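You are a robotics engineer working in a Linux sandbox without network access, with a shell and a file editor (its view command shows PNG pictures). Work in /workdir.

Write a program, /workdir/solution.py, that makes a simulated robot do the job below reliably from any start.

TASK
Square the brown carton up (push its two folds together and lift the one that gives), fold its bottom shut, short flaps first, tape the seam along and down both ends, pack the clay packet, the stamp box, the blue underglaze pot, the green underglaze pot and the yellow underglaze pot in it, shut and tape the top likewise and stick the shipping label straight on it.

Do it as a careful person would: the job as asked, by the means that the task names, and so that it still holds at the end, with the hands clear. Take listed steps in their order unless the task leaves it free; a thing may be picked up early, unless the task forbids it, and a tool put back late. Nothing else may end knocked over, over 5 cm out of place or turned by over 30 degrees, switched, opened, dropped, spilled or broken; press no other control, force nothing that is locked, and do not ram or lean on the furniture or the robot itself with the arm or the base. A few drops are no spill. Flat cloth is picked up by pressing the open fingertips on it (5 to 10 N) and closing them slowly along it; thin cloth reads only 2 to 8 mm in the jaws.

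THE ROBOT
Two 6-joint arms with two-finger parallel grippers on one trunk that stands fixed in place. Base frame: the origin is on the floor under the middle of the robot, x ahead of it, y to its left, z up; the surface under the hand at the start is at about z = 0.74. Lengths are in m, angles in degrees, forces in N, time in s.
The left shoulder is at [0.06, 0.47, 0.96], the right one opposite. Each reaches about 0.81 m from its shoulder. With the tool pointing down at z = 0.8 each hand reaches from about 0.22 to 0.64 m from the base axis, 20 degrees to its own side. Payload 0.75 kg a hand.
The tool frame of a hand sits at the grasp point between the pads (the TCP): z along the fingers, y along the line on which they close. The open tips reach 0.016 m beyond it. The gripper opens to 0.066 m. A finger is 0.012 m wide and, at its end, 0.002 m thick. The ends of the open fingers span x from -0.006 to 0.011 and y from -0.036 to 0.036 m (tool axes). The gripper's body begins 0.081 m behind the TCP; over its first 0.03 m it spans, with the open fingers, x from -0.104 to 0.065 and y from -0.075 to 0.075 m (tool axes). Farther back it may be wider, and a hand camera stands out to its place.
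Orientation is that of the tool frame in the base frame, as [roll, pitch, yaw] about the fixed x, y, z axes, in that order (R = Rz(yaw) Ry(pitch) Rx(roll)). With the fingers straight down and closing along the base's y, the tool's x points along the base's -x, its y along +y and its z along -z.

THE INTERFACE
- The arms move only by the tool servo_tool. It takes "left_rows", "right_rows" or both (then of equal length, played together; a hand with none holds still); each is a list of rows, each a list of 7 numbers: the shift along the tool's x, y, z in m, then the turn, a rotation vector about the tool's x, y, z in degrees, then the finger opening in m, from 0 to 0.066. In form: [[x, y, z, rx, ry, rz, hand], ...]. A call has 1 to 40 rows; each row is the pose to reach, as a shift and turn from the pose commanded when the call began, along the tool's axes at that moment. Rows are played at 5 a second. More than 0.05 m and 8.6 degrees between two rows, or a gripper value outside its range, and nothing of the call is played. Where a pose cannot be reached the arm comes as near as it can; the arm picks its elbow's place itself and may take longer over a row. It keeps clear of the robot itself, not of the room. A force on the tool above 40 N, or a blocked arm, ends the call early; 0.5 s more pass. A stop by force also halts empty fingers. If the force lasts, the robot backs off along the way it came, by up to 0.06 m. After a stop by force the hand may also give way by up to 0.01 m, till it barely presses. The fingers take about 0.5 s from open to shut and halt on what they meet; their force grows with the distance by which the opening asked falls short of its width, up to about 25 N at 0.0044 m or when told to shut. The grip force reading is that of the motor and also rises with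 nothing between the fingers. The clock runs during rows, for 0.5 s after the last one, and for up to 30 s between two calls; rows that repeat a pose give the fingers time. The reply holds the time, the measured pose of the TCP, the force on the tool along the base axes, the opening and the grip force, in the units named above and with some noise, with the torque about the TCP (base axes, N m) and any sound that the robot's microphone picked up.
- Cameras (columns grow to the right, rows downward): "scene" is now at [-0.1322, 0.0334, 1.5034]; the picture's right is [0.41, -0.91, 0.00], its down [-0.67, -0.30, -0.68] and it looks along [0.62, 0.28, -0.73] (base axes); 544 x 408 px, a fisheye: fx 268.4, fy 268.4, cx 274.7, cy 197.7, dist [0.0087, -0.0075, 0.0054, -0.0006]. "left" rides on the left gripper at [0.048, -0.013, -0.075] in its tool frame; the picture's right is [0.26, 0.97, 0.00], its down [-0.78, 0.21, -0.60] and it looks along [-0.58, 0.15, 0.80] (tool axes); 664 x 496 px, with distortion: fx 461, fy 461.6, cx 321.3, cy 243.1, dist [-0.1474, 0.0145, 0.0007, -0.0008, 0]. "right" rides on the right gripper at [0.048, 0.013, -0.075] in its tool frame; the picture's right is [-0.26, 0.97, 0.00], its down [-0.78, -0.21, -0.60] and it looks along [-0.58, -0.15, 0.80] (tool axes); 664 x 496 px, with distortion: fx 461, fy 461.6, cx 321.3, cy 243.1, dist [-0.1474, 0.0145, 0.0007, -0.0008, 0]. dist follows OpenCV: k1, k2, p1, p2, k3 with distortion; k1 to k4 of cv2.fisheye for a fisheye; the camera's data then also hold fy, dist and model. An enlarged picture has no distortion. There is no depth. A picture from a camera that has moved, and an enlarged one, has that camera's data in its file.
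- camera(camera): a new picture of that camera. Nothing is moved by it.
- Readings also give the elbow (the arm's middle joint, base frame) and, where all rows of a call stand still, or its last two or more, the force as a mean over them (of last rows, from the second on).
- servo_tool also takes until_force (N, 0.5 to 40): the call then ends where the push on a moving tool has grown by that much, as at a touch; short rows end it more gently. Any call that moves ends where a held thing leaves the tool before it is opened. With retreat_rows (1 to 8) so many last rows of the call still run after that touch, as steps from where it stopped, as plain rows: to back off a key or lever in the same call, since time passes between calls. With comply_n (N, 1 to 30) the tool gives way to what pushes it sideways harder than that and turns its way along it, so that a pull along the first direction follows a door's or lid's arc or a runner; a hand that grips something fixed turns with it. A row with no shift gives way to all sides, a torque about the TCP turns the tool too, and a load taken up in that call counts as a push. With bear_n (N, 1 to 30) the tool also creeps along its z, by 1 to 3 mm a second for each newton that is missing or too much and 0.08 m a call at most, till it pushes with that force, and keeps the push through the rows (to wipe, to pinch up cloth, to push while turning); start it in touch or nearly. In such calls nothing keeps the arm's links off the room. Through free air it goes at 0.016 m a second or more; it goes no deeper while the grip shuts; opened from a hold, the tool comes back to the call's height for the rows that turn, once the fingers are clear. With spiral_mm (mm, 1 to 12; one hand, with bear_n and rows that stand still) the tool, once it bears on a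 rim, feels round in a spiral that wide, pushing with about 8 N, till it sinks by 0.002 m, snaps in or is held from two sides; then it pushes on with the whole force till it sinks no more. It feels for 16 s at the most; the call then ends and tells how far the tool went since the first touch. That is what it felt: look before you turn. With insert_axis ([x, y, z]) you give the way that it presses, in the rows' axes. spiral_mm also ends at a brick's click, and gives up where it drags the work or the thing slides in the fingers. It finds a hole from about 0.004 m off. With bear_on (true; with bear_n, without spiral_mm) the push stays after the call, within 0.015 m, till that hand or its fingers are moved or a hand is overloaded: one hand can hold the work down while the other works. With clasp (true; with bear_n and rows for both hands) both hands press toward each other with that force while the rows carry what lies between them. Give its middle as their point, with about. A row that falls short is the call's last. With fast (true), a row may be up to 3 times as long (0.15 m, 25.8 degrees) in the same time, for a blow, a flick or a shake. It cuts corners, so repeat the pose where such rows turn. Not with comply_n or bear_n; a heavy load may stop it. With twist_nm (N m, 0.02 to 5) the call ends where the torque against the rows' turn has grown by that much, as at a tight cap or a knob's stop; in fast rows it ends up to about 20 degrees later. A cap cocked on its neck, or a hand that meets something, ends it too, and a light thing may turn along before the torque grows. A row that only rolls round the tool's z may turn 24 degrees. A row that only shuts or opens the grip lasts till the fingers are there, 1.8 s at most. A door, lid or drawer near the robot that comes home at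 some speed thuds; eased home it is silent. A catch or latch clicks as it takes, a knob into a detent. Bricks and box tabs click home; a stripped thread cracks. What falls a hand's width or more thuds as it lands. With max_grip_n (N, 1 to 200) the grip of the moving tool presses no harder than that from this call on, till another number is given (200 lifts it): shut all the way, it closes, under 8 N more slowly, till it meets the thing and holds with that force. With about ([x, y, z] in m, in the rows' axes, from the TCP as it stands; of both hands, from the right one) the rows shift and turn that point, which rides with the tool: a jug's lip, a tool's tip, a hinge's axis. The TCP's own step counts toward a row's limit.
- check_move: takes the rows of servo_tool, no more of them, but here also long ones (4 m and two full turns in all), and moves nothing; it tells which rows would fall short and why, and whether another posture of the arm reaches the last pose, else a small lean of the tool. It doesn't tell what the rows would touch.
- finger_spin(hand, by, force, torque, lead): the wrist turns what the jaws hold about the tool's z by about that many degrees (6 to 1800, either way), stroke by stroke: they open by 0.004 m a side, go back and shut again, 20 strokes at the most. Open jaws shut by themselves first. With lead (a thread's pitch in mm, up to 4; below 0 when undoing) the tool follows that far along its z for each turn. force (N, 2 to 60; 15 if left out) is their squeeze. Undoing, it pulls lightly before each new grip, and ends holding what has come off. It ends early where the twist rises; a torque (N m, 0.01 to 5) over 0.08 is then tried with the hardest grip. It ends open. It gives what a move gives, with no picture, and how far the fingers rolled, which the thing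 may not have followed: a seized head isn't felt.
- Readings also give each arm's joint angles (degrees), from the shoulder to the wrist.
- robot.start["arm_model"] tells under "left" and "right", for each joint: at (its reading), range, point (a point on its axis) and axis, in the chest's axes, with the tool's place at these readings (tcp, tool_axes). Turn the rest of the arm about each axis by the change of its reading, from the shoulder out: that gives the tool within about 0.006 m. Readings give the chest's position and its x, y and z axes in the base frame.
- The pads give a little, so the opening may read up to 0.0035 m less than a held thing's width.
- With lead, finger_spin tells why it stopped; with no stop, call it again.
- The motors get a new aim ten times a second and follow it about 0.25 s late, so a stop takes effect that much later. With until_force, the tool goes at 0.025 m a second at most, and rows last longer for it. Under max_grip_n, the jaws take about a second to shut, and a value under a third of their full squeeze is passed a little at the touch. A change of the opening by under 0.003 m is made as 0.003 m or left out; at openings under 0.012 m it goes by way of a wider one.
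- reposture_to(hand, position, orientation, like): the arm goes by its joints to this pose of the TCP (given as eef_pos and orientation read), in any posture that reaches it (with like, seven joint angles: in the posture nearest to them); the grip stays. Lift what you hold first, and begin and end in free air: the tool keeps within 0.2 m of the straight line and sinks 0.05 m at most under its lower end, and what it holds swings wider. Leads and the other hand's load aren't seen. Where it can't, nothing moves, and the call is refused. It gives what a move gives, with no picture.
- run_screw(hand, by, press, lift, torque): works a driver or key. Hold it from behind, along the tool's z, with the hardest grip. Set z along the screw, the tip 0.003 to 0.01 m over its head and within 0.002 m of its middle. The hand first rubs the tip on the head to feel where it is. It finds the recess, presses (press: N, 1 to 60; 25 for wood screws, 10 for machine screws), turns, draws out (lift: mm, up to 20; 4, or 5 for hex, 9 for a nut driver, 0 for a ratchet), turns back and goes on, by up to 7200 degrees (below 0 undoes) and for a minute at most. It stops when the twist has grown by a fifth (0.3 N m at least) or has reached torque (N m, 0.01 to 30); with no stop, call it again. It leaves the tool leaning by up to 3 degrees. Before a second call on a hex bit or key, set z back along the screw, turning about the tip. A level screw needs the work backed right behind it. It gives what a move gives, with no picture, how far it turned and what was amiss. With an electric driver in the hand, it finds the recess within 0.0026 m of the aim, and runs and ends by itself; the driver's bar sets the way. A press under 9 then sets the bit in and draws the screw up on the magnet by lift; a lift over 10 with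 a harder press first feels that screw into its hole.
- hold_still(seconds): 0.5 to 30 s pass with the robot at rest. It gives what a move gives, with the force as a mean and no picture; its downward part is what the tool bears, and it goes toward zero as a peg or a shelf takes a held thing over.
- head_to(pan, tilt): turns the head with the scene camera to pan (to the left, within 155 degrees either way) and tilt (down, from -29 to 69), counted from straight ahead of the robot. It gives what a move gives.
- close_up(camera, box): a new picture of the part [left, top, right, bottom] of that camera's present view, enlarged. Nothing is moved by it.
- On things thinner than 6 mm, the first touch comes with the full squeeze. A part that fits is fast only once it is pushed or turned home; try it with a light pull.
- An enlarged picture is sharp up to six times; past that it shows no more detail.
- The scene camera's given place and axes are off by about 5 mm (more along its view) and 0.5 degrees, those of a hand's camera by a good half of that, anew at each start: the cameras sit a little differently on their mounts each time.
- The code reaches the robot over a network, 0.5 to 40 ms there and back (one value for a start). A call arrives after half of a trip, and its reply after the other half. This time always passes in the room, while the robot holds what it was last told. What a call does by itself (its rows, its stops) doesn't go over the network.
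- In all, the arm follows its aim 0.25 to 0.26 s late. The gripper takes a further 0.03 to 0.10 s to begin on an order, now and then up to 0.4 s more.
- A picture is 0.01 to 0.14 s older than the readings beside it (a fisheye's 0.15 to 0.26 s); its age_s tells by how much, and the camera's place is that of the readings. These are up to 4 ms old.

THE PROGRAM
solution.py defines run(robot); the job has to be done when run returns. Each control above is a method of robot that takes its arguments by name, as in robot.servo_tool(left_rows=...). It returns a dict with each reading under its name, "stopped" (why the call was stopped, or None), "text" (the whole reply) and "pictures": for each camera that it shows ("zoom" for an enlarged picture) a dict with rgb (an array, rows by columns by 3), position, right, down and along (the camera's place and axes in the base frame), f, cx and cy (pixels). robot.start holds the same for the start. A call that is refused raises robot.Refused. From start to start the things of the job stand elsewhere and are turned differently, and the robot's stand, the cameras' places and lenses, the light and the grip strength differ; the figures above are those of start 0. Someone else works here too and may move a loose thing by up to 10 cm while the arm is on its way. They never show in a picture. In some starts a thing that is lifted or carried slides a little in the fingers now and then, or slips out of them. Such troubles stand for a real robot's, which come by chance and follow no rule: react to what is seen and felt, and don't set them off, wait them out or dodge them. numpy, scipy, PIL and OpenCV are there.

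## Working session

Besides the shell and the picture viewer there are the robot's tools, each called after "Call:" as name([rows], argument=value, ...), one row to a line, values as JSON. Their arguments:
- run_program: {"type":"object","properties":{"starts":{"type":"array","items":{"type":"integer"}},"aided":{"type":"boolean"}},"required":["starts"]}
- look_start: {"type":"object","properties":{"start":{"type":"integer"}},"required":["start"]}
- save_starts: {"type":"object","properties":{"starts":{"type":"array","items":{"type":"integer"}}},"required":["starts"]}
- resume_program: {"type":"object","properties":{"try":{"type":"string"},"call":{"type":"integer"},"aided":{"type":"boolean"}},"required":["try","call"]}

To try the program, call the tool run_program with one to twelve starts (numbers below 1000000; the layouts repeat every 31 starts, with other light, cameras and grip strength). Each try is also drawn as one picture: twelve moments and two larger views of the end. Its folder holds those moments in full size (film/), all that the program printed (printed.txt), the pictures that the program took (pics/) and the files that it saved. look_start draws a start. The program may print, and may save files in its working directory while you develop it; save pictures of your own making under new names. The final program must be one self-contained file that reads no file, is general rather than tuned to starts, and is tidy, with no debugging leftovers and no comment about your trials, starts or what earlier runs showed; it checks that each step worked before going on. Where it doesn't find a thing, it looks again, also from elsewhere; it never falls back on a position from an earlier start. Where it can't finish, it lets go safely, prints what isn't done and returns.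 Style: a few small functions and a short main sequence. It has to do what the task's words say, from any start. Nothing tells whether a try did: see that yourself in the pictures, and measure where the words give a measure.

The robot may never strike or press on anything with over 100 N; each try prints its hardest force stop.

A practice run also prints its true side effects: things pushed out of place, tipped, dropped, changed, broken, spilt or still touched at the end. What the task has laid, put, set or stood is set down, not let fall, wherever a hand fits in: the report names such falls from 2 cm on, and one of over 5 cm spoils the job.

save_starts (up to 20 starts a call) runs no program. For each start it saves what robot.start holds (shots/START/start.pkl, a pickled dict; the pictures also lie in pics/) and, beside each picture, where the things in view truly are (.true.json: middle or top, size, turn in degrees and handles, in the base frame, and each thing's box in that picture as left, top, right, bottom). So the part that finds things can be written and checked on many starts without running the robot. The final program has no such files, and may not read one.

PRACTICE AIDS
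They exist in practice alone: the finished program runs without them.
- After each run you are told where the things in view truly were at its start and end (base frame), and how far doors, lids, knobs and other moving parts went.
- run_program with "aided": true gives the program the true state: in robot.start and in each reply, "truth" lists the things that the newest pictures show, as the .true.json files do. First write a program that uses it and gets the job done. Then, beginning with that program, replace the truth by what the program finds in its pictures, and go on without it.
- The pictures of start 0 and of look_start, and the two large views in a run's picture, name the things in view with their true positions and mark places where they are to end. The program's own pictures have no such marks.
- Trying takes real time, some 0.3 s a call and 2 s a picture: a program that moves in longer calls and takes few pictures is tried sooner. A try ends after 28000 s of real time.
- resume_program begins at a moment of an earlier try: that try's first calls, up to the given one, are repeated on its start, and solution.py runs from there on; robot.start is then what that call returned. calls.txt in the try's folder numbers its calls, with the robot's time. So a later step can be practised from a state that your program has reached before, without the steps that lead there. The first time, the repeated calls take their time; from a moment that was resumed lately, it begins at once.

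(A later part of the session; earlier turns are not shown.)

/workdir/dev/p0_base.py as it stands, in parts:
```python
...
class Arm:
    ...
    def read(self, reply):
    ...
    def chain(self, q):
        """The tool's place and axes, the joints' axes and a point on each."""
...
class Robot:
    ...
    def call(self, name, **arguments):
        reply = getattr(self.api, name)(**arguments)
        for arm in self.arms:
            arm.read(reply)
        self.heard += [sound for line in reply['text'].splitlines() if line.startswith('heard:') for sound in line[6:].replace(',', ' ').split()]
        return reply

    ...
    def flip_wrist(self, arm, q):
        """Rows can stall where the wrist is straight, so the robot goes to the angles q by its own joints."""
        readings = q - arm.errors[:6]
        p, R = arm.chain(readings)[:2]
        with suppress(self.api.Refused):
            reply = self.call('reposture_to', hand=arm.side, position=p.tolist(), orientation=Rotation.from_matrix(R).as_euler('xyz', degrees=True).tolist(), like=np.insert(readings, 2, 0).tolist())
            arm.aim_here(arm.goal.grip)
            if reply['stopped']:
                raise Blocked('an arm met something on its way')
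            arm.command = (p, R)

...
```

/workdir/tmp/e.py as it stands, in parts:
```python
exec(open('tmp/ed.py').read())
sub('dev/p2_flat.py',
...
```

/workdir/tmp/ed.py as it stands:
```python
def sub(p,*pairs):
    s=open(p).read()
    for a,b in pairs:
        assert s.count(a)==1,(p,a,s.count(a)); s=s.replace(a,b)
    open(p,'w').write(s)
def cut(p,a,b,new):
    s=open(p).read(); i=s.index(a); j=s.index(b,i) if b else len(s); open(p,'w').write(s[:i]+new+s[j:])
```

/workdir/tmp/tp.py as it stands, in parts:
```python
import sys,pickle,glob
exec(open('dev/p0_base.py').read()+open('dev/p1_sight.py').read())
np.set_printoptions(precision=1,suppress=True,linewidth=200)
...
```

```bash
cd /workdir && awk '/## long2/,/## label/' runs/150_start1077/log.txt | grep -v "heard: rip\|patch score" | cut -c1-170 | sed -n 12,120p; cat dev/p4_tape.py
```

```text
   gun 472,-533,769 5 0,0,0 0
   ! no IK 504 right 3 530,-528,950 d 0.538 persist>seal>tape>take_gun>try_gun>fly>gets_through
   gun score 0.63 -6,5,-8
509 seen -102,-7,42 held -10,0,-17 -3,13,-1
-155,40 115 pv 13 1 true -157,0,39 be 114 ln 0 f 6,-6,-7 l:112,-2,-57
-150,-42 134 pv 13 0 true -150,-1,-46 be 132 ln -1 f 9,-8,-4 l:112,-2,-57
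-126,-42 134 pv 13 0 true -126,1,-51 be 133 ln -1 f -9,8,-6 l:112,-2,-57
-125,-32 134,9 pv 13 -9 true -125,2,-52 be 126 ln -2 f -15,8,-6 l:112,-2,-57
-125,8 130,8 pv 13 -9 true -124,5,-12 be 123 ln -1 f -6,0,-8 l:112,-2,-57
-125,14 124,1 pv 14 -6 true -134,5,-7 be 117 ln 0 f -8,8,-4 l:112,-2,-57
-120,38 116 pv 13 -6 true -138,2,18 be 109 ln 0 f -4,4,-5 l:112,-2,-57
-94,30 108 pv 12 -3 true -106,-1,18 be 104 ln -1 f -4,5,-5 l:112,-2,-57
519 seen -109,-3,30 miss 0,0,-3
-87,28 107 pv 12 -3 true -98,1,18 be 103 ln 0 f -5,7,-3 l:112,-2,-57
-87,12 103,1,9 pv 10 6 true -80,-6,13 be 107 ln -2 f -5,4,6 l:112,-2,-57
   sunk 0.0026
-75,12 99,1,9 pv 10 6 true -63,-5,13 be 103 ln -1 f -3,4,5 l:112,-2,-57
523 seen -70,-5,12 miss 0,0,-3
-50,12 93,1,9 pv 10 6 true -38,-3,12 be 97 ln 0 f -4,4,6 l:112,-2,-57
525 seen -40,-3,12 miss 0,0,-1
-15,12 84,1,9 pv 9 4 true -3,-2,12 be 87 ln 0 f -2,4,6 l:112,-2,-57
527 seen -6,-2,12 miss 0,0,0
20,12 76,1,9 pv 7 0 true 17,-3,11 be 74 ln -1 f -3,-3,7 l:112,-2,-57
530 seen 11,-1,12 miss 0,0,-1
55,12 68,1,9 pv 5 -2 true 53,-5,10 be 64 ln -2 f -3,-3,5 l:112,-2,-57
532 seen 50,-2,12 miss -4,0,-1
100,12 61,1,8 pv 4 -5 true 98,-4,12 be 55 ln -1 f -4,-4,4 l:112,-2,-57
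104,14 60,0,1 pv 4 0 true 106,-2,11 be 58 ln -1 f -3,-5,-4 l:112,-2,-57
110,24 50 pv 4 1 true 117,-2,20 be 50 ln 3 f 1,1,-3 l:112,-2,-57
112,22 30 pv 5 1 true 117,-1,17 be 29 ln 8 f -4,-4,-4 l:112,-2,-57
537 seen 113,6,22 miss -9,0,1
109,20 29 pv 4 1 true 113,2,16 be 28 ln 7 f -5,-5,-3
109,12 28,0,4 pv 4 0 true 125,4,2 be 27 ln 8 f -1,-3,0
124,12 26,0,4 pv 3 1 true 135,-1,-11 be 27 ln 6 f -5,-4,-4
132,-17 17 pv 3 1 true 133,2,-21 be 16 ln 7 f -6,-3,-2
128,-20 14 pv 4 0 true 129,3,-22 be 12 ln 7 f -5,-4,-3
126,-22 14,-6 pv -3 8 true 126,-19,-47 be 19 ln 0 f 9,4,-8
   ! 546 persist>seal>tape>roll_tape>roll_down_near_end>go>gets_through heard: snap, rip
126,-38 19,-6 pv -3 9 true 127,-19,-59 be 24 ln 0 f 8,4,-7
126,-53 23,-6 pv -4 9 true 127,-22,-73 be 27 ln -1 f 9,4,-6
   ! 548 persist>seal>tape>roll_tape>roll_down_near_end>go>gets_through heard: snap
126,-50 45,-6 pv -4 11 true 134,-23,-68 be 51 ln -4 f 7,6,-7
126,-50 60,-4 pv -4 11 true 149,-22,-55 be 67 ln -9 f 3,-2,-4
170,-40 60 pv 5 7 true 193,6,-52 be 65 ln 0 f -5,-5,-4
170,70 75 pv 9 6 true 190,17,58 be 78 ln 3 f 0,0,-8
   strip False
   back 6,1,0 10
   score 0.109 93,94,86,94
565 box 381,-109,851 142 skew 1 err 3,2 0,-2 93,94,86,94 bt=90 rt=91
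   score 0.057 91,93,84,91
   score 0.054 100,86,89,100
   score 0.052 99,90,87,95
569 box 382,-110,851 142 skew 1 err 3,2 0,-1 91,93,84,91 bb=90 bt=90 fb=90 ft=90 lb=90 lt=94 rt=91
   gun 465,-535,769 5 0,0,0 1
   gun score 0.66 -9,6,-3
582 seen -100,-7,46 held -7,2,-20 -9,15,-2
-155,40 115 pv 13 0 true -162,-1,31 be 112 ln -2 f 7,-7,-7 l:113,-2,-57
-150,-42 134 pv 13 1 true -147,1,-54 be 132 ln -2 f 9,-8,-5 l:113,-2,-57
-126,-42 134 pv 14 0 true -125,4,-65 be 131 ln -2 f -10,8,-6 l:113,-2,-57
-125,-32 134,9 pv 13 -9 true -124,2,-66 be 124 ln -4 f -15,7,-6 l:113,-2,-57
   ! 588 persist>seal>tape>roll_tape>roll_up_far_end>go>gets_through heard: snap, rip
-125,8 130,8 pv 13 -9 true -124,0,-24 be 121 ln -5 f -5,1,-8 l:113,-2,-57
-125,14 124,1 pv 14 -6 true -134,4,-19 be 116 ln -3 f -7,8,-3 l:113,-2,-57
-120,38 116 pv 14 -5 true -139,2,9 be 108 ln -3 f -7,8,-3 l:113,-2,-57
-94,30 108 pv 13 -3 true -116,0,9 be 101 ln -3 f -6,7,-1 l:113,-2,-57
592 seen -106,-7,30 miss 0,0,-3
-90,28 107 pv 13 -3 true -115,4,9 be 100 ln -1 f -6,7,0 l:113,-2,-57
-90,12 103,1,9 pv 13 -3 true -124,-7,-29 be 95 ln -3 f -6,7,-3 l:113,-2,-57
   sunk 0.0217
-120,47 116 pv 13 -3 true -132,3,25 be 110 ln -1 f 5,-7,-7 l:113,-2,-57
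-86,39 108 pv 13 -1 true -96,6,18 be 104 ln -2 f -4,8,-3 l:113,-2,-57
597 seen -90,-1,39 miss 0,0,-3
-86,37 107 pv 13 -1 true -96,5,17 be 103 ln -2 f -5,8,-2 l:113,-2,-57
-86,12 103,1,9 pv 9 6 true -80,-1,12 be 106 ln -2 f -3,3,11 l:112,-2,-57
   sunk -0.0068
-75,12 99,1,9 pv 9 7 true -65,-1,13 be 103 ln -2 f -4,3,10 l:112,-2,-57
601 seen -66,3,12 miss 0,0,-3
-50,12 93,1,9 pv 9 7 true -38,-4,13 be 97 ln -3 f -3,4,7 l:113,-2,-57
603 seen -41,-1,12 miss 0,0,-7
-15,12 84,1,9 pv 9 3 true -11,-7,12 be 85 ln -4 f 0,3,7 l:113,-2,-57
605 seen -10,-4,12 miss 0,0,-9
20,12 76,1,9 pv 8 0 true 9,-6,12 be 73 ln -4 f -3,-3,6 l:113,-2,-57
608 seen 7,-2,12 miss 0,0,-10
55,12 68,1,9 pv 7 -2 true 49,-6,12 be 64 ln -4 f -4,-3,4 l:113,-2,-57
610 seen 49,-2,12 miss -6,0,-8
100,12 61,1,8 pv 5 -4 true 97,-7,11 be 55 ln -4 f -4,-4,2 l:113,-2,-57
104,14 60,0,1 pv 5 0 true 102,-6,11 be 57 ln -4 f -2,-3,-4 l:113,-2,-57
110,24 50 pv 5 1 true 114,-2,23 be 49 ln 1 f -1,1,-1 l:113,-2,-57
112,22 30 pv 4 1 true 112,-2,24 be 29 ln 5 f -5,-2,-4 l:113,-2,-57
615 seen 110,6,22 miss -12,0,-6
109,20 29 pv 2 3 true 116,-5,14 be 30 ln 4 f -6,-5,-3
109,12 28,0,4 pv 0 2 true 127,-10,-5 be 30 ln 2 f -2,-4,-2
124,12 26,0,4 pv 1 2 true 135,-10,-8 be 28 ln 1 f -6,-3,-3
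132,-17 17 pv -2 5 true 137,-15,-28 be 20 ln 0 f -5,-4,-1
128,-20 14 pv -2 5 true 132,-14,-29 be 17 ln 0 f -5,-4,-2
126,-22 14,-6 pv -5 9 true 129,-25,-45 be 21 ln -4 f 10,4,-8
126,-38 19,-6 pv -8 10 true 131,-35,-60 be 26 ln -6 f 10,5,-8
126,-53 23,-6 pv -10 10 true 132,-43,-75 be 30 ln -9 f 9,4,-7
   ! 626 persist>seal>tape>roll_tape>roll_down_near_end>go>gets_through heard: snap
126,-50 45,-6 pv -10 12 true 140,-42,-69 be 54 ln -12 f 7,4,-7
126,-50 60,-4 pv -11 12 true 155,-46,-56 be 69 ln -18 f 3,0,-6
170,-40 60 pv 4 7 true 193,1,-52 be 64 ln -3 f -6,-6,-4
170,70 75 pv 10 6 true 189,18,54 be 77 ln 1 f 0,0,-7
   strip False
   back 13,1,0 9
   score 0.11 92,93,85,94
643 box 381,-110,851 142 skew 1 err 2,3 0,-2 92,93,85,94 bt=90 rt=91
   score 0.059 92,93,85,92
   score 0.057 95,93,85,99


# ---------------------------------------------------------------- the tape gun

NOSE, GUN_MIDDLE = vec(0.195, 0, -0.029), vec(0.058, 0.01, 0)
PIVOT = 36
# By how much the roller gives way for each newton, as the handle twists in the jaws.
GIVE = 0.0023
ROLLER_RADIUS = 0.012
GUN_GRIP = Way(vec(0, 0, -0.002), frame(sloped(X, 90 - PIVOT), x=X))


def with_gun(point, place, axes, grip=0, push=None, held=GUN_GRIP):
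    """The waypoint that brings that point of the gun to place."""
    return Way(place + axes @ (held.p - point), axes @ held.R, grip, push)


def on_its_nose(grip_point, yaw, tilt, grip=0, push=None):
    """The gun tipped up from where it lies. Up to PIVOT it turns between the fingers of the upright hand."""
    way = with_gun(NOSE, grip_point + rot(Z, yaw) @ NOSE, rot(Z, yaw) @ rot(Y, tilt), grip, push)
    return way._replace(R=rot(Z, yaw) @ rot(Y, max(tilt, PIVOT)) @ GUN_GRIP.R)


def tipping_place(arm, gun):
    """Where, drawn back and turned as little as can be, the wrist can tip the gun up."""
    for change, back in sorted(product(range(-20, 21), np.arange(0, 0.17, 0.02)), key=lambda pair: abs(pair[0]) + 150 * pair[1]):
        place = Place(gun.p - heading(gun.yaw) * back, gun.yaw + change)
        ways = [on_its_nose(gun.p, place.yaw, 0), on_its_nose(*place[:2], 0), on_its_nose(*place[:2], PIVOT), raised(place)]
        joints = [arm.solve(*way[:2]) for way in ways]
        if all(q is not None and q[2] > 32 and q[4] > 0 and abs(q[5]) < 170 and abs(q[5] - joints[0][5]) < 90 for q in joints):
            return place
    raise Failure('the tape gun is out of reach')


def raised(place):
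    way = on_its_nose(*place[:2], 50)
    return way._replace(p=way.p + Z * 0.08 - heading(place.yaw) * 0.03, push=ZERO)


def gun_aloft(box):
    return with_gun(GUN_GRIP.p, vec(0.4, -0.4, 1.14), rot(Z, azimuth(box.t) + 90) @ rot(Y, 55))


def try_gun(bot, gun, place):
    """Take the handle lightly, tip the gun up on its nose, grip it hard and lift it."""
    right, way = bot.right, on_its_nose(gun.p, place.yaw, 0, 0.056)
    bot.swing({right: right.touch(way.p + Z * 0.12, way.R, 0.056)})
    bot.fly({right: way._replace(p=way.p + Z * 0.055)})
    if not (bot.gets_through({right: way}, 0.05, until_force=20) and bot.gets_through({right: [Way(grip=0)] * 7}, max_grip_n=12) and 0.018 < right.width < 0.031):
        return False
    bot.move({right: [on_its_nose(*place[:2], tilt, 0, Z * 2.5) for tilt in (1, 12, 24, PIVOT)]}, 0.06)
    bot.move({right: [Way()] * 4}, max_grip_n=200)
    right.hold(4.5, *(GUN_GRIP.R.T @ (point - GUN_GRIP.p) for point in (GUN_MIDDLE, ROLLER)))
    with suppress(Dropped):
        bot.fly({right: raised(place)}, 0.1)
    return right.width > 0.015


def take_gun(bot, bench):
    right = bot.right
    for _ in range(5):
        gun = bench.gun
        place = tipping_place(right, gun)
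        log('   gun', mm(gun.p), round(gun.yaw), mm(place.p - gun.p), round(place.yaw - gun.yaw))
        if try_gun(bot, gun, place):
            bot.move({bot.left: Way()})  # a stop of one arm also takes the other's push away
            return bot.swing({right: gun_aloft(bench.box)})
        let_go(bot, right, 0.056, TABLE + 0.16)
        bot.rest(right)
        bench.see_gun()
    raise Failure('the tape gun cannot be picked up')


def stand_gun_on_nose(bot, place):
    """A gun that has swung down between the fingers meets the table early; it is tipped back and brought again."""
    right = bot.right
    for _ in range(3):
        bot.swing({right: raised(place)})
        if bot.gets_through({right: on_its_nose(*place[:2], PIVOT, 0, -Z * 2)}, 0.06, until_force=18):
            return
        height = right.p[2] - TABLE
        arc = [(heading(place.yaw) * sin(a) + Z * (1 - cos(a))) * height * 0.8 for a in (15, 30, 45, 55)]
        bot.move({right: [Way(right.p - back, right.R, 0, -Z * 3) for back in arc]}, 0.06)
        bot.move({right: Way(right.goal.p + Z * 0.06, push=ZERO)})


def put_gun_back(bot, bench, home):
    right, place = bot.right, tipping_place(bot.right, home)
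    bot.fly({right: gun_aloft(bench.box)})
    stand_gun_on_nose(bot, place)
    right.hold(0, ZERO, ZERO)
    bot.move({right: [on_its_nose(*place[:2], tilt, 0, -Z * 2) for tilt in (PIVOT, PIVOT, PIVOT, 24, 12, 0, 0)]
              + [on_its_nose(home.p, place.yaw, 0, 0, ZERO)]}, 0.06, max_grip_n=12)
    bot.move({right: [Way(grip=0.05)] * 3}, max_grip_n=200)
    bot.fly({right: right.touch(right.goal.p + Z * 0.12, right.goal.R)})
    bot.rest(right)
    bench.see_gun()
    log('   back', mm(bench.gun.p - home.p), round(bench.gun.yaw - home.yaw))


class Roller:
    """Steers the gun's roller in the carton's axes: along the seam, across it and up."""

    def __init__(self, bot, box):
        self.bot, self.arm, self.top = bot, bot.right, box.top
        self.axes = np.column_stack([box.t, box.s, Z])
        self.held, self.aim, self.aside = GUN_GRIP, ZERO, 0.0
        self.miss = Z * (box.top[2] - BOTTOM_UP) * 0.045  # the arm sags the more, the lower it reaches
        self.swivel(-7)

    def way(self, along, up, pitch, ahead=0, down=0):
        """The handle is raised by pitch. Where the arm's reach needs it, the gun leans or is less pitched."""
        t, s, _ = self.axes.T
        self.aim, push = self.top + self.axes @ (along, self.aside, up), t * ahead - Z * down
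        for ease in np.linspace(0, 1, 60):
            angle = np.interp(ease, (0.2, 1), (pitch, 80))
            lean = np.interp(pitch, (30, 45, 60, 110), (12, 9, 3, 0)) + min(6, 30 * ease)
            axes = frame(-s, x=-t * cos(angle) - Z * sin(angle)) @ rot(Y, lean)
            soft = axes @ unit(np.cross(Z, ROLLER))
            way = with_gun(ROLLER, self.aim - self.axes @ self.miss + soft * (soft @ push) * GIVE, axes, 0, push, self.held)
            if norm(way.p - way.R @ Z * HAND - self.arm.shoulder) < 0.592:
                break
        return way

    def go(self, *poses, speed=0.045):
        """What is heard on the way: tape that comes off the roll rips, and snaps where it parts."""
        self.bot.heard = []
        for pose in poses:
            if not self.bot.gets_through({self.arm: [self.way(*pose)]}, speed):
                raise Astray('the tape gun is stuck')
            rep(self.bot, Box(self.top, *self.axes.T[:2]), mm(pose[:2]) + ' ' + ii(pose[2:]))
        return self.bot.heard

    def hangs(self, held):
        self.held, self.arm.lever = held, held.R.T @ (ROLLER - held.p)

    def swivel(self, degrees):
        """Take the gun to have turned between the fingers."""
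        self.hangs(self.held._replace(R=rot(Y, degrees) @ self.held.R))

    def gun_axes(self):
        return self.arm.R @ self.held.R.T

    def hangs_well(self):
        """Bring the gun over the far edge, and measure how it hangs from the hand."""
        arm = self.arm
        self.bot.fly({arm: self.way(-0.11, 0.05, 110)}, 0.1)
        axes = self.gun_axes()
        origin = arm.p - axes @ self.held.p
        seen = find_held_gun(self.bot.zoom(origin + axes @ X * 0.11, 0.135), origin, axes, self.held.p)
        if seen:
            origin, axes = seen
            self.hangs(Way(axes.T @ (arm.p - origin), axes.T @ arm.R))
            log(self.bot.n, 'seen', mm((origin + axes @ ROLLER - self.top) @ self.axes), 'held', mm(self.held.p - GUN_GRIP.p), ii(rotvec(GUN_GRIP.R @ self.held.R.T)))
        return bool(seen)

    def seen_off(self, finder, up=0.0):
        """How far the roller is seen to be from its aim; zero where it is hidden."""
        shift = finder(self.bot.zoom(self.aim, 0.13), self.aim + Z * up, self.gun_axes())
        log(self.bot.n, 'seen', shift is not None and mm((self.aim + shift - self.top) @ self.axes), 'miss', mm(self.miss))
        return ZERO if shift is None else shift @ self.axes

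    def sunk(self):
        """How much lower than expected the roller has found the carton."""
        arm = self.arm
        return (arm.goal.p - arm.p + (arm.goal.R - arm.R) @ arm.lever)[2]

    def land(self):
        """Hop over the far edge and bear on the top; higher and farther in, if the roller goes down beside it."""
        sounds = []
        for along, hop in ((-0.094, 0.03), (-0.086, 0.039), (-0.078, 0.048)):
            sounds += self.go((-0.12, hop + 0.008, 116), (along, hop, 108))
            ahead, across, _ = self.seen_off(roller_shift, -0.009)
            self.swivel(-0.9 * np.degrees(across / ROLLER[0]))
            sounds += self.go(*[(along + np.clip(-ahead - 0.008, 0, 0.014), *pose) for pose in ((hop - 0.002, 107), (ROLLER_RADIUS, 103, 1, 9))])
            log('   sunk', round(self.sunk(), 4))
            if self.sunk() < 0.009:
                return sounds
        raise Astray('the roller misses the top')

    def follow(self, along, pitch, share=0.0):
        """Roll on along the top. The height felt, the way off the seam and that share of the lag are made up for."""
        sounds = self.go((along, ROLLER_RADIUS, pitch, 1, 9))
        off = self.seen_off(roller_shift) + Z * self.sunk()
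        if off[2] > 0.015 or off[0] < -0.035:
            raise Astray('the roller has caught')
        self.miss = self.miss + off * (share, 0, 0.7)
        self.swivel(-0.7 * np.degrees(off[1] / ROLLER[0]))
        return sounds


def roll_up_far_end(roller):
    roller.bot.fly({roller.arm: roller.way(-0.11, 0.05, 110)}, 0.05)
    roller.go((-0.155, 0.04, 115), (-0.15, -0.042, 134), speed=0.1)
    roller.go((-0.126, -0.042, 134), (-0.125, -0.032, 134, 9))
    return roller.go((-0.125, 0.008, 130, 8))


def roll_along_seam(roller, left):
    """The left hand lets go of the flaps once the tape holds them, and then presses the carton to the table."""
    bot, top, (t, s, _) = roller.bot, roller.top, roller.axes.T
    slant, spot = frame(sloped(rot(Z, -54) @ -t, 48), x=-Z), top - t * 0.03 + s * 0.03
    sounds = roller.go((-0.125, 0.014, 124, 1)) + roller.land()
    sounds += roller.follow(-0.075, 99) + roller.follow(-0.05, 93) + roller.follow(-0.015, 84)
    away = [Way(left.goal.p + Z * 0.03 + t * 0.02), Way(left.goal.p + Z * 0.05 + t * 0.06 + s * 0.12)]
    bot.fly({left: [Way(push=ZERO), *away, left.touch(top + s * 0.16 + Z * 0.05, slant, 0)]})
    roller.aside = 0.003
    sounds += roller.follow(0.02, 76, 0.5) + roller.follow(0.055, 68, 0.9)
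    sounds += roller.go((0.1, ROLLER_RADIUS, 61, 1, 8), (0.104, 0.014, 60, 0, 1), (0.11, 0.024, 50), (0.112, 0.022, 30))
    roller.miss = roller.miss + np.clip(roller.seen_off(hub_shift), (-0.03, 0, 0), (0.005, 0, 0))
    roller.aside = 0.009
    bot.fly({left: left.touch(spot + Z * 0.04, slant)})
    bot.move({left: [left.touch(spot + Z * 0.003, slant, 0, -Z * 7), Way(push=t * 2.5 - Z * 11)]}, 0.04)
    return sounds


def roll_down_near_end(roller):
    """What is heard till the roller has run down the wall. The blade then parts the tape."""
    sounds = roller.go((0.109, 0.02, 29), (0.109, ROLLER_RADIUS, 28, 0, 4), (0.124, ROLLER_RADIUS, 26, 0, 4),
                       (0.132, -0.017, 17), (0.128, -0.02, 14), (0.126, -0.022, 14, -6), (0.126, -0.038, 19, -6))
    roller.go((0.126, -0.053, 23, -6), (0.126, -0.05, 45, -6), (0.126, -0.05, 60, -4))
    roller.go((0.17, -0.04, 60), (0.17, 0.07, 75), speed=0.1)
    return sounds


def roll_tape(roller):
    """One strip from end to end. True if it was heard to come off the roll from the start, and in one piece."""
    bot, (left, right) = roller.bot, roller.bot.arms
    try:
        start = roll_up_far_end(roller)
        if 'rip' not in start:
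            raise Astray('the tape has not taken hold')
        whole = 'snap' not in start + roll_along_seam(roller, left) + roll_down_near_end(roller)
    except Astray:
        log('   again', sys.exc_info()[1])
        drawn = right.p - roller.gun_axes() @ X * 0.04
        bot.move({right: [Way(right.p, right.R, 0, ZERO), Way(drawn), right.touch(drawn + Z * 0.08, right.R)]}, 0.06)
        whole = False
    drawn = left.goal.p - left.goal.R @ Z * 0.025
    bot.fly({left: [Way(push=ZERO), Way(drawn), Way(grip=0.05), Way(drawn + Z * 0.07 + Y * 0.12)]}, 0.1)
    log('   strip', whole)
    return whole


def tape(bot, bench):
    """One stroke of the gun over the flaps that the left hand holds shut. True if it went well."""
    box = bench.box._replace(top=bench.box.top + Z * BOARD)
    if norm(bench.gun.p - bench.see_gun().p) > 0.025:
        bench.gun_home = bench.gun
    for _ in range(3):
        try:
            take_gun(bot, bench)
            roller = Roller(bot, box)
            if roller.hangs_well():
                return roll_tape(roller)
        except Dropped:
            let_go(bot, bot.right, OPEN, BOTTOM_UP + 0.15)
            raise Blocked('the tape gun slips out of the hand') from None
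        finally:
            if bot.right.weight:
                put_gun_back(bot, bench, bench.gun_home)
    raise Failure('the tape gun does not stay in the hand')


def is_taped(bot, box):
    """Whether the long flaps lie shut under tape that runs down both ends. The hand's camera looks at the far one."""
    if min(box.flaps[::2]) < 78 or not tape_shows(bot.zoom(box.top, 0.16), box):
        return False
    right, axes = bot.right, frame(sloped(box.t, 80), x=-box.t)
    bot.swing({right: right.touch(box.top - box.t * 0.21 + Z * 0.03, axes, OPEN, ZERO)})
    return far_tape_shows(bot.picture(right), box)


def seal(bot, bench):
    """Shut the long flaps and tape them, till a whole strip holds them."""
    for strips in range(1, 5):
        slide_to(bot, bench, bench.station(bench.box.top[2]))
        shut_long_flaps(bot, bench)
        whole, box = tape(bot, bench), bench.see_box(90, 90)
        if (whole or strips > 2) and is_taped(bot, box):
            return
    raise Failure('the tape does not hold')
```

```bash
cd /workdir && python3 dev/final.py; wc solution.py; grep -n "log(\|rep(\|angles()" solution.py | head; cat tmp/fv.py; cat tmp/fz.py
```

```text
-----
            reply = self.call('reposture_to', hand=arm.side, position=p.tolist(),
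                              orientation=Rotation.from_matrix(R).as_euler('xyz', degrees=True).tolist(), like=np.insert(readings, 2, 0).tolist())
undefined set() unused set()
2284 lines; over 120: 0 over 140: 0 functions 238
  2283  13954 108502 solution.py
491:        purity = np.log(smooth(picture)[..., 1] + 0.05) - np.log(smooth(picture)[..., 0] + 0.05)
import sys,glob,cv2,numpy as np,os
# fv.py RUN : bottom tape, packed goods and end picture of each final try
S=int(sys.argv[2]) if len(sys.argv)>2 else 266; which=sys.argv[3] if len(sys.argv)>3 else 'bpe'; ims=[]
for d in sorted(glob.glob(f'runs/{sys.argv[1]}_*')):
    fs=sorted(glob.glob(d+'/pics/*.png'),key=lambda f:int(os.path.basename(f).split('_')[0]))
    n=[int(os.path.basename(f).split('_')[0]) for f in fs]
    pick={}
    try:
        b=[i for i in range(1,len(n)-1) if n[i]>200 and n[i-1]==n[i]-1 and n[i+1]==n[i]+1][0]
        pick['b']=(b,(0,0,1,1))
    except IndexError: pass
    L=[i for i,f in enumerate(fs) if 'zoom' not in f][-1]
    if L+3<len(fs): pick['p']=(L+3,(.15,.12,.85,.82))
    if L+2<len(fs): pick['s']=(L+2,(.1,.25,.9,.8))
    pick['e']=(len(fs)-1,(0,0,1,1))
    for w in which:
        if w not in pick: ims.append(np.zeros((S,S,3),np.uint8)); continue
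        i,c=pick[w]; im=cv2.imread(fs[i]); h,w_=im.shape[:2]; im=im[int(h*c[1]):int(h*c[3]),int(w_*c[0]):int(w_*c[2])]
        im=cv2.resize(im,(S,S),interpolation=cv2.INTER_AREA)
        ims.append(cv2.putText(im,d.split('start')[1]+' '+str(n[i]),(4,16),0,.5,(0,255,255),2))
C=1600//S; ims+=[ims[0]*0]*(-len(ims)%C)
cv2.imwrite('tmp/m.png',np.vstack([np.hstack(ims[i:i+C]) for i in range(0,len(ims),C)]))
import sys,glob,cv2,numpy as np,os
# fz.py SIZE COLS RUN idx  : zoom pictures by index from the end
S,C=int(sys.argv[1]),int(sys.argv[2]); ims=[]
for d in sorted(glob.glob(f'runs/{sys.argv[3]}*')):
    fs=sorted(glob.glob(d+'/pics/*.png'),key=lambda f:int(os.path.basename(f).split('_')[0]))
    for ix in sys.argv[4].split(','):
        f=fs[int(ix)]; i=cv2.imread(f); k=S/max(i.shape[:2]); i=cv2.resize(i,None,fx=k,fy=k,interpolation=cv2.INTER_AREA)[:S,:S]
        ims.append(cv2.putText(i.copy(),d[5:]+' '+os.path.basename(f)[:-4],(4,16),0,.5,(0,255,255),2))
H=max(i.shape[0] for i in ims); ims=[np.pad(i,((0,H-i.shape[0]),(0,S-i.shape[1]),(0,0))) for i in ims]; ims+=[ims[0]*0]*(-len(ims)%C)
cv2.imwrite('tmp/m.png',np.vstack([np.hstack(ims[i:i+C]) for i in range(0,len(ims),C)]))
```

```bash
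cd /workdir && python3 - <<'E'
exec(open('tmp/ed.py').read())
sub('dev/p0_base.py',
("""        p, R = arm.chain(readings)[:2]
        with suppress(self.api.Refused):
            reply = self.call('reposture_to', hand=arm.side, position=p.tolist(), orientation=Rotation.from_matrix(R).as_euler('xyz', degrees=True).tolist(), like=np.insert(readings, 2, 0).tolist())
""",
"""        p, R = arm.chain(readings)[:2]
        orientation, like = Rotation.from_matrix(R).as_euler('xyz', degrees=True), np.insert(readings, 2, 0)
        with suppress(self.api.Refused):
            reply = self.call('reposture_to', hand=arm.side, position=p.tolist(), orientation=orientation.tolist(), like=like.tolist())
"""))
E
python3 dev/final.py; mkdir -p dev/old/r152 && cp dev/p*.py dev/old/r152/ && cp solution.py dev/old/final_r152.py; python3 -c "import ast;ast.parse(open('solution.py').read())"
```

```text
-----

undefined set() unused set()
2284 lines; over 120: 0 over 140: 0 functions 238
```

Call:
run_program(starts=[141,142,143,144,145,146,147,148,149,150,151,152])

```text
start 141: the program ran to its end; ended at 1134 s after 534 calls; force stops 0; side effects: none; picture: runs/152_start141/film.png
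truly, at the start (base frame, m): clay packet middle [0.441, 0.175, 0.759], turned -16.0 degrees; brown carton inside top [0.386, -0.269, 0.818], turned -6.0 degrees; stamp box middle [0.529, -0.044, 0.756], turned 66.0 degrees; blue underglaze pot middle [0.357, 0.107, 0.763], turned -150.0 degrees; green underglaze pot middle [0.403, 0.012, 0.763], turned 137.0 degrees; yellow underglaze pot middle [0.298, -0.005, 0.763], turned 21.0 degrees; shipping label middle [0.595, 0.135, 0.815], turned -84.0 degrees; brown carton left wall middle [0.356, -0.216, 0.748], turned to 2.0 degrees (shut 90.0, open 0.0); brown carton left bottom flap middle [0.347, -0.306, 0.748], turned to 0.0 degrees (shut 90.0, open 0.0); brown carton front bottom flap middle [0.381, -0.313, 0.742], turned to 0.0 degrees (shut 90.0, open 0.0); brown carton left top flap middle [0.366, -0.127, 0.748], turned to 0.0 degrees (shut 90.0, open 0.0); brown carton front top flap middle [0.401, -0.127, 0.742], turned to 0.0 degrees (shut 90.0, open 0.0); brown carton back wall middle [0.54, -0.236, 0.751], turned to 178.0 degrees (shut 90.0, open 0.0); brown carton back bottom flap middle [0.53, -0.329, 0.751], turned to 0.0 degrees (shut 90.0, open 0.0); brown carton back top flap middle [0.55, -0.143, 0.751], turned to 0.0 degrees (shut 90.0, open 0.0); red tape gun middle [0.441, -0.559, 0.769], turned 15.0 degrees
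truly, at the end (base frame, m): brown carton middle [0.433, -0.045, 0.797], turned -39.0 degrees; yellow underglaze pot middle [0.376, -0.091, 0.766], turned 79.0 degrees; shipping label middle [0.409, -0.088, 0.855], turned -130.0 degrees; middle mould piece middle [0.435, 0.563, 0.779], turned -98.0 degrees; red tape gun middle [0.445, -0.554, 0.769], turned 15.0 degrees; middle mould piece middle [0.5, 0.478, 0.779], turned -85.0 degrees; red wedge middle [0.425, 0.686, 0.797], turned -90.0 degrees; pressure block middle [0.545, 0.565, 0.775], turned -86.0 degrees; brown carton back top flap middle [0.362, -0.136, 0.853], turned to 90.5 degrees (shut 90.0, open 0.0); brown carton back wall middle [0.337, -0.166, 0.797], turned to 91.1 degrees (shut 90.0, open 0.0); brown carton right top flap middle [0.442, -0.153, 0.846], turned to 94.6 degrees (shut 90.0, open 0.0); slip funnel middle [0.425, 0.737, 0.769], turned -90.0 degrees; brown carton right wall middle [0.472, -0.176, 0.797], turned to 88.9 degrees (shut 90.0, open 0.0)
truly, parts that move: brown carton left wall turns from 90 (shut) to 0 (open) degrees: 2 at the start, 2 to 135 on the way, 88.9 at the end; brown carton left bottom flap turns from 90 (shut) to 0 (open) degrees: 0 at the start, -2.6 to 154.7 on the way, 89.7 at the end; brown carton front bottom flap turns from 90 (shut) to 0 (open) degrees: 0 at the start, -32.5 to 91 on the way, 90 at the end; brown carton left top flap turns from 90 (shut) to 0 (open) degrees: 0 at the start, -84.5 to 156.3 on the way, 97.9 at the end; brown carton front top flap turns from 90 (shut) to 0 (open) degrees: 0 at the start, -125.3 to 90.8 on the way, 90.7 at the end; brown carton back wall turns from 90 (shut) to 0 (open) degrees: 178 at the start, 45 to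 178 on the way, 91.1 at the end; brown carton back bottom flap turns from 90 (shut) to 0 (open) degrees: 0 at the start, -30.4 to 90.9 on the way, 90 at the end; brown carton back top flap turns from 90 (shut) to 0 (open) degrees: 0 at the start, -30.7 to 91.1 on the way, 90.5 at the end

start 142: the program ran to its end; ended at 1210 s after 567 calls; force stops 0; side effects: none; picture: runs/152_start142/film.png
truly, at the start (base frame, m): brown carton middle [0.464, -0.216, 0.742], turned -69.0 degrees; clay packet middle [0.341, 0.159, 0.759], turned 143.0 degrees; brown carton inside top [0.417, -0.234, 0.818], turned -69.0 degrees; stamp box middle [0.636, -0.091, 0.756], turned 164.0 degrees; blue underglaze pot middle [0.477, 0.08, 0.763], turned -40.0 degrees; green underglaze pot middle [0.531, 0.206, 0.763], turned -95.0 degrees; yellow underglaze pot middle [0.515, -0.021, 0.763], turned 131.0 degrees; shipping label middle [0.633, 0.088, 0.815], turned -90.0 degrees; brown carton back wall middle [0.516, -0.357, 0.751], turned to 178.0 degrees (shut 90.0, open 0.0); brown carton back bottom flap middle [0.428, -0.39, 0.751], turned to 0.0 degrees (shut 90.0, open 0.0); brown carton front bottom flap middle [0.376, -0.249, 0.742], turned to 0.0 degrees (shut 90.0, open 0.0); brown carton left wall middle [0.451, -0.183, 0.748], turned to 2.0 degrees (shut 90.0, open 0.0); brown carton left bottom flap middle [0.367, -0.215, 0.748], turned to 0.0 degrees (shut 90.0, open 0.0); brown carton back top flap middle [0.604, -0.324, 0.751], turned to 0.0 degrees (shut 90.0, open 0.0); brown carton front top flap middle [0.552, -0.183, 0.742], turned to 0.0 degrees (shut 90.0, open 0.0); brown carton left top flap middle [0.536, -0.152, 0.748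], turned to 0.0 degrees (shut 90.0, open 0.0)
truly, at the end (base frame, m): brown carton middle [0.425, -0.05, 0.797], turned -39.0 degrees; yellow underglaze pot middle [0.368, -0.101, 0.766], turned -146.0 degrees; shipping label middle [0.399, -0.093, 0.855], turned -130.0 degrees; middle mould piece middle [0.485, 0.513, 0.779], turned -98.0 degrees; red wedge middle [0.475, 0.636, 0.797], turned -90.0 degrees; middle mould piece middle [0.55, 0.428, 0.779], turned -85.0 degrees; brown carton back top flap middle [0.358, -0.144, 0.853], turned to 90.3 degrees (shut 90.0, open 0.0); brown carton back wall middle [0.334, -0.174, 0.797], turned to 92.5 degrees (shut 90.0, open 0.0); brown carton right top flap middle [0.436, -0.159, 0.849], turned to 90.8 degrees (shut 90.0, open 0.0); red tape gun middle [0.494, -0.633, 0.769], turned 0.0 degrees; slip funnel middle [0.475, 0.687, 0.769], turned -90.0 degrees; pressure block middle [0.595, 0.515, 0.775], turned -86.0 degrees; brown carton right wall middle [0.467, -0.182, 0.797], turned to 87.5 degrees (shut 90.0, open 0.0); slip funnel middle [0.475, 0.733, 0.769], turned -90.0 degrees
truly, parts that move: brown carton back wall turns from 90 (shut) to 0 (open) degrees: 178 at the start, 45 to 178 on the way, 92.5 at the end; brown carton back bottom flap turns from 90 (shut) to 0 (open) degrees: 0 at the start, -34 to 90.5 on the way, 90 at the end; brown carton front bottom flap turns from 90 (shut) to 0 (open) degrees: 0 at the start, -32.5 to 90.5 on the way, 90 at the end; brown carton left wall turns from 90 (shut) to 0 (open) degrees: 2 at the start, 2 to 135 on the way, 87.5 at the end; brown carton left bottom flap turns from 90 (shut) to 0 (open) degrees: 0 at the start, -0.9 to 153.8 on the way, 89.7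 at the end; brown carton back top flap turns from 90 (shut) to 0 (open) degrees: 0 at the start, -32.6 to 90.5 on the way, 90.3 at the end; brown carton front top flap turns from 90 (shut) to 0 (open) degrees: 0 at the start, -127 to 90.4 on the way, 90.4 at the end; brown carton left top flap turns from 90 (shut) to 0 (open) degrees: 0 at the start, -85.2 to 156.5 on the way, 94.3 at the end

start 143: the program ran to its end; ended at 1151 s after 542 calls; force stops 0; side effects: none; picture: runs/152_start143/film.png
truly, at the start (base frame, m): brown carton middle [0.431, -0.055, 0.742], turned -74.0 degrees; clay packet middle [0.379, 0.195, 0.759], turned 173.0 degrees; brown carton inside top [0.384, -0.068, 0.818], turned -74.0 degrees; stamp box middle [0.465, 0.265, 0.756], turned -179.0 degrees; blue underglaze pot middle [0.504, 0.118, 0.763], turned 15.0 degrees; green underglaze pot middle [0.357, 0.296, 0.763], turned -151.0 degrees; yellow underglaze pot middle [0.305, 0.144, 0.763], turned -18.0 degrees; shipping label middle [0.624, 0.114, 0.815], turned -66.0 degrees; brown carton left bottom flap middle [0.335, -0.046, 0.748], turned to 0.0 degrees (shut 90.0, open 0.0); brown carton front bottom flap middle [0.341, -0.081, 0.742], turned to 0.0 degrees (shut 90.0, open 0.0); brown carton left wall middle [0.422, -0.021, 0.748], turned to 2.0 degrees (shut 90.0, open 0.0); middle mould piece middle [0.5, 0.528, 0.779], turned -85.0 degrees; brown carton back bottom flap middle [0.383, -0.225, 0.751], turned to 0.0 degrees (shut 90.0, open 0.0); brown carton left top flap middle [0.508, 0.004, 0.748], turned to 0.0 degrees (shut 90.0, open 0.0); brown carton back wall middle [0.473, -0.199, 0.751], turned to 178.0 degrees (shut 90.0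, open 0.0); brown carton front top flap middle [0.521, -0.029, 0.742], turned to 0.0 degrees (shut 90.0, open 0.0)
truly, at the end (base frame, m): brown carton middle [0.439, -0.043, 0.797], turned -40.0 degrees; yellow underglaze pot middle [0.38, -0.087, 0.768], turned 30.0 degrees; shipping label middle [0.405, -0.075, 0.855], turned -131.0 degrees; middle mould piece middle [0.435, 0.613, 0.779], turned -98.0 degrees; middle mould piece middle [0.5, 0.528, 0.779], turned -85.0 degrees; red tape gun middle [0.53, -0.525, 0.769], turned 16.0 degrees; red wedge middle [0.425, 0.736, 0.797], turned -90.0 degrees; brown carton back top flap middle [0.37, -0.136, 0.853], turned to 90.2 degrees (shut 90.0, open 0.0); brown carton back wall middle [0.346, -0.165, 0.797], turned to 92.5 degrees (shut 90.0, open 0.0); pressure block middle [0.545, 0.615, 0.775], turned -86.0 degrees; brown carton right top flap middle [0.448, -0.152, 0.849], turned to 90.7 degrees (shut 90.0, open 0.0); brown carton right wall middle [0.478, -0.175, 0.797], turned to 87.5 degrees (shut 90.0, open 0.0)
truly, parts that move: brown carton left bottom flap turns from 90 (shut) to 0 (open) degrees: 0 at the start, -1.7 to 154.1 on the way, 89.7 at the end; brown carton front bottom flap turns from 90 (shut) to 0 (open) degrees: 0 at the start, -30.9 to 90.6 on the way, 90 at the end; brown carton left wall turns from 90 (shut) to 0 (open) degrees: 2 at the start, 2 to 135 on the way, 87.5 at the end; brown carton back bottom flap turns from 90 (shut) to 0 (open) degrees: 0 at the start, -32 to 90.5 on the way, 90 at the end; brown carton left top flap turns from 90 (shut) to 0 (open) degrees: 0 at the start, -84.6 to 155.9 on the way, 93.9 at the end; brown carton back wall turns from 90 (shut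) to 0 (open) degrees: 178 at the start, 45 to 178 on the way, 92.5 at the end; brown carton front top flap turns from 90 (shut) to 0 (open) degrees: 0 at the start, -127.9 to 90.4 on the way, 90.4 at the end; brown carton right bottom flap turns from 90 (shut) to 0 (open) degrees: -0 at the start, -0.3 to 158.7 on the way, 89.7 at the end

start 144: the program ran to its end; ended at 1153 s after 546 calls; force stops 0; side effects: none; picture: runs/152_start144/film.png
truly, at the start (base frame, m): clay packet middle [0.383, 0.138, 0.759], turned -95.0 degrees; brown carton inside top [0.254, -0.195, 0.818], turned -85.0 degrees; stamp box middle [0.445, 0.024, 0.756], turned 112.0 degrees; blue underglaze pot middle [0.277, 0.11, 0.763], turned 5.0 degrees; green underglaze pot middle [0.341, 0.037, 0.763], turned -67.0 degrees; yellow underglaze pot middle [0.493, -0.101, 0.763], turned 43.0 degrees; shipping label middle [0.545, 0.101, 0.815], turned -92.0 degrees; brown carton left top flap middle [0.39, -0.147, 0.748], turned to 0.0 degrees (shut 90.0, open 0.0); brown carton front top flap middle [0.397, -0.182, 0.742], turned to 0.0 degrees (shut 90.0, open 0.0); brown carton left wall middle [0.3, -0.155, 0.748], turned to 2.0 degrees (shut 90.0, open 0.0); brown carton back top flap middle [0.409, -0.331, 0.751], turned to 0.0 degrees (shut 90.0, open 0.0); brown carton back wall middle [0.316, -0.34, 0.751], turned to 178.0 degrees (shut 90.0, open 0.0); label feeder middle [0.571, 0.1, 0.777], turned -92.0 degrees; brown carton left bottom flap middle [0.21, -0.163, 0.748], turned to 0.0 degrees (shut 90.0, open 0.0); brown carton back bottom flap middle [0.223, -0.348, 0.751], turned to 0.0 degrees (shut 90.0, open 0.0); leaflet middle [0.713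, -0.191, 0.873], turned -91.0 degrees
truly, at the end (base frame, m): brown carton middle [0.432, -0.045, 0.797], turned -39.0 degrees; yellow underglaze pot middle [0.371, -0.095, 0.768], turned 97.0 degrees; shipping label middle [0.402, -0.086, 0.855], turned -130.0 degrees; middle mould piece middle [0.385, 0.563, 0.779], turned -98.0 degrees; middle mould piece middle [0.45, 0.478, 0.779], turned -85.0 degrees; red wedge middle [0.375, 0.686, 0.797], turned -90.0 degrees; red tape gun middle [0.452, -0.57, 0.769], turned 28.0 degrees; pressure block middle [0.495, 0.565, 0.775], turned -86.0 degrees; brown carton back top flap middle [0.363, -0.138, 0.853], turned to 90.2 degrees (shut 90.0, open 0.0); slip funnel middle [0.375, 0.737, 0.769], turned -90.0 degrees; brown carton back wall middle [0.339, -0.168, 0.797], turned to 92.0 degrees (shut 90.0, open 0.0); brown carton right top flap middle [0.442, -0.154, 0.848], turned to 91.3 degrees (shut 90.0, open 0.0); brown carton right wall middle [0.472, -0.177, 0.797], turned to 88.0 degrees (shut 90.0, open 0.0); slip funnel middle [0.375, 0.783, 0.769], turned -90.0 degrees
truly, parts that move: brown carton left top flap turns from 90 (shut) to 0 (open) degrees: 0 at the start, -84.8 to 156 on the way, 94 at the end; brown carton front top flap turns from 90 (shut) to 0 (open) degrees: 0 at the start, -118.3 to 90.5 on the way, 90.4 at the end; brown carton left wall turns from 90 (shut) to 0 (open) degrees: 2 at the start, 2 to 135 on the way, 88 at the end; brown carton back top flap turns from 90 (shut) to 0 (open) degrees: 0 at the start, -32.4 to 90.7 on the way, 90.2 at the end; brown carton back wall turns from 90 (shut) to 0 (open) degrees: 178 at the start, 45 to 178 on the way, 92 at the end; brown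 carton left bottom flap turns from 90 (shut) to 0 (open) degrees: 0 at the start, -1 to 153.3 on the way, 89.7 at the end; brown carton back bottom flap turns from 90 (shut) to 0 (open) degrees: 0 at the start, -32.4 to 90.6 on the way, 90 at the end; brown carton front bottom flap turns from 90 (shut) to 0 (open) degrees: 0 at the start, -32.9 to 90.7 on the way, 90 at the end

start 145: the program ran to its end; ended at 1206 s after 560 calls; force stops 0; side effects: none; picture: runs/152_start145/film.png
truly, at the start (base frame, m): brown carton middle [0.469, -0.26, 0.742], turned -88.0 degrees; clay packet middle [0.362, 0.066, 0.759], turned 47.0 degrees; brown carton inside top [0.419, -0.262, 0.818], turned -88.0 degrees; stamp box middle [0.623, -0.131, 0.756], turned 47.0 degrees; blue underglaze pot middle [0.469, -0.029, 0.763], turned -80.0 degrees; green underglaze pot middle [0.464, 0.092, 0.763], turned -90.0 degrees; yellow underglaze pot middle [0.319, -0.051, 0.763], turned 22.0 degrees; shipping label middle [0.553, 0.03, 0.815], turned -86.0 degrees; brown carton back wall middle [0.474, -0.41, 0.751], turned to 178.0 degrees (shut 90.0, open 0.0); brown carton back bottom flap middle [0.381, -0.414, 0.751], turned to 0.0 degrees (shut 90.0, open 0.0); brown carton front bottom flap middle [0.375, -0.264, 0.742], turned to 0.0 degrees (shut 90.0, open 0.0); brown carton left wall middle [0.467, -0.225, 0.748], turned to 2.0 degrees (shut 90.0, open 0.0); brown carton left bottom flap middle [0.377, -0.229, 0.748], turned to 0.0 degrees (shut 90.0, open 0.0); brown carton back top flap middle [0.568, -0.407, 0.751], turned to 0.0 degrees (shut 90.0, open 0.0); brown carton front top flap middle [0.562, -0.257, 0.742], turned to 0.0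 degrees (shut 90.0, open 0.0); brown carton left top flap middle [0.557, -0.222, 0.748], turned to 0.0 degrees (shut 90.0, open 0.0)
truly, at the end (base frame, m): brown carton middle [0.433, -0.041, 0.797], turned -39.0 degrees; yellow underglaze pot middle [0.376, -0.087, 0.768], turned 79.0 degrees; shipping label middle [0.407, -0.079, 0.855], turned -131.0 degrees; red wedge middle [0.425, 0.586, 0.797], turned -90.0 degrees; middle mould piece middle [0.435, 0.464, 0.779], turned -98.0 degrees; slip funnel middle [0.425, 0.637, 0.769], turned -90.0 degrees; middle mould piece middle [0.5, 0.379, 0.779], turned -85.0 degrees; pressure block middle [0.545, 0.465, 0.775], turned -86.0 degrees; slip funnel middle [0.425, 0.683, 0.769], turned -90.0 degrees; brown carton back top flap middle [0.365, -0.134, 0.853], turned to 90.2 degrees (shut 90.0, open 0.0); funnel stand middle [0.425, 0.683, 0.751], turned -90.0 degrees; brown carton back wall middle [0.341, -0.164, 0.797], turned to 92.6 degrees (shut 90.0, open 0.0); brown carton right top flap middle [0.443, -0.15, 0.849], turned to 90.0 degrees (shut 90.0, open 0.0); red tape gun middle [0.49, -0.652, 0.769], turned -10.0 degrees; slip funnel middle [0.425, 0.729, 0.769], turned -90.0 degrees; brown carton right wall middle [0.473, -0.173, 0.797], turned to 87.4 degrees (shut 90.0, open 0.0)
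truly, parts that move: brown carton back wall turns from 90 (shut) to 0 (open) degrees: 178 at the start, 45 to 178 on the way, 92.6 at the end; brown carton back bottom flap turns from 90 (shut) to 0 (open) degrees: 0 at the start, -30.3 to 90.5 on the way, 90 at the end; brown carton front bottom flap turns from 90 (shut) to 0 (open) degrees: 0 at the start, -31 to 90.5 on the way, 90 at the end; brown carton left wall turns from 90 (shut) to 0 (open) degrees: 2 at the start, 2 to 135 on the way, 87.4 at the end; brown carton left bottom flap turns from 90 (shut) to 0 (open) degrees: 0 at the start, -1.4 to 153.8 on the way, 89.7 at the end; brown carton back top flap turns from 90 (shut) to 0 (open) degrees: 0 at the start, -30.8 to 90.5 on the way, 90.2 at the end; brown carton front top flap turns from 90 (shut) to 0 (open) degrees: 0 at the start, -118.6 to 90.4 on the way, 90.3 at the end; brown carton left top flap turns from 90 (shut) to 0 (open) degrees: 0 at the start, -84.5 to 156 on the way, 94 at the end

start 146: the program ran to its end; ended at 1131 s after 546 calls; force stops 0; side effects: none; picture: runs/152_start146/film.png
truly, at the start (base frame, m): brown carton middle [0.429, -0.042, 0.742], turned -90.0 degrees; clay packet middle [0.393, 0.279, 0.759], turned 7.0 degrees; brown carton inside top [0.38, -0.042, 0.818], turned -90.0 degrees; stamp box middle [0.492, 0.137, 0.756], turned -51.0 degrees; blue underglaze pot middle [0.34, 0.128, 0.763], turned -78.0 degrees; green underglaze pot middle [0.501, 0.263, 0.763], turned 10.0 degrees; yellow underglaze pot middle [0.318, 0.215, 0.763], turned 116.0 degrees; shipping label middle [0.613, 0.182, 0.815], turned -79.0 degrees; brown carton front bottom flap middle [0.335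, -0.042, 0.742], turned to 0.0 degrees (shut 90.0, open 0.0); brown carton left bottom flap middle [0.339, -0.007, 0.748], turned to 0.0 degrees (shut 90.0, open 0.0); brown carton back bottom flap middle [0.335, -0.192, 0.751], turned to 0.0 degrees (shut 90.0, open 0.0); brown carton left wall middle [0.429, -0.007, 0.748], turned to 2.0 degrees (shut 90.0, open 0.0); brown carton back wall middle [0.429, -0.192, 0.751], turned to 178.0 degrees (shut 90.0, open 0.0); brown carton left top flap middle [0.519, -0.007, 0.748], turned to 0.0 degrees (shut 90.0, open 0.0); brown carton front top flap middle [0.523, -0.043, 0.742], turned to 0.0 degrees (shut 90.0, open 0.0); brown carton back top flap middle [0.523, -0.193, 0.751], turned to 0.0 degrees (shut 90.0, open 0.0)
truly, at the end (base frame, m): brown carton middle [0.427, -0.044, 0.797], turned -40.0 degrees; yellow underglaze pot middle [0.371, -0.089, 0.768], turned 171.0 degrees; shipping label middle [0.399, -0.084, 0.855], turned -130.0 degrees; red tape gun middle [0.464, -0.493, 0.769], turned -17.0 degrees; middle mould piece middle [0.5, 0.579, 0.779], turned -85.0 degrees; middle mould piece middle [0.435, 0.664, 0.779], turned -98.0 degrees; brown carton back top flap middle [0.359, -0.137, 0.853], turned to 90.3 degrees (shut 90.0, open 0.0); brown carton back wall middle [0.334, -0.167, 0.797], turned to 92.5 degrees (shut 90.0, open 0.0); brown carton right top flap middle [0.437, -0.154, 0.849], turned to 90.7 degrees (shut 90.0, open 0.0); pressure block middle [0.545, 0.665, 0.775], turned -86.0 degrees; red wedge middle [0.425, 0.786, 0.797], turned -90.0 degrees; brown carton right wall middle [0.467, -0.177, 0.797], turned to 87.5 degrees (shut 90.0, open 0.0)
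truly, parts that move: brown carton front bottom flap turns from 90 (shut) to 0 (open) degrees: 0 at the start, -33.3 to 90.5 on the way, 90 at the end; brown carton left bottom flap turns from 90 (shut) to 0 (open) degrees: 0 at the start, -1.9 to 154 on the way, 89.7 at the end; brown carton back bottom flap turns from 90 (shut) to 0 (open) degrees: 0 at the start, -33.8 to 90.5 on the way, 90 at the end; brown carton left wall turns from 90 (shut) to 0 (open) degrees: 2 at the start, 2 to 135 on the way, 87.5 at the end; brown carton back wall turns from 90 (shut) to 0 (open) degrees: 178 at the start, 45 to 178 on the way, 92.5 at the end; brown carton left top flap turns from 90 (shut) to 0 (open) degrees: 0 at the start, -84.3 to 156.4 on the way, 94.3 at the end; brown carton front top flap turns from 90 (shut) to 0 (open) degrees: 0 at the start, -126.4 to 90.4 on the way, 90.4 at the end; brown carton back top flap turns from 90 (shut) to 0 (open) degrees: 0 at the start, -30.9 to 90.5 on the way, 90.3 at the end

start 147: the program ran to its end; ended at 1146 s after 535 calls; force stops 0; side effects: none; picture: runs/152_start147/film.png
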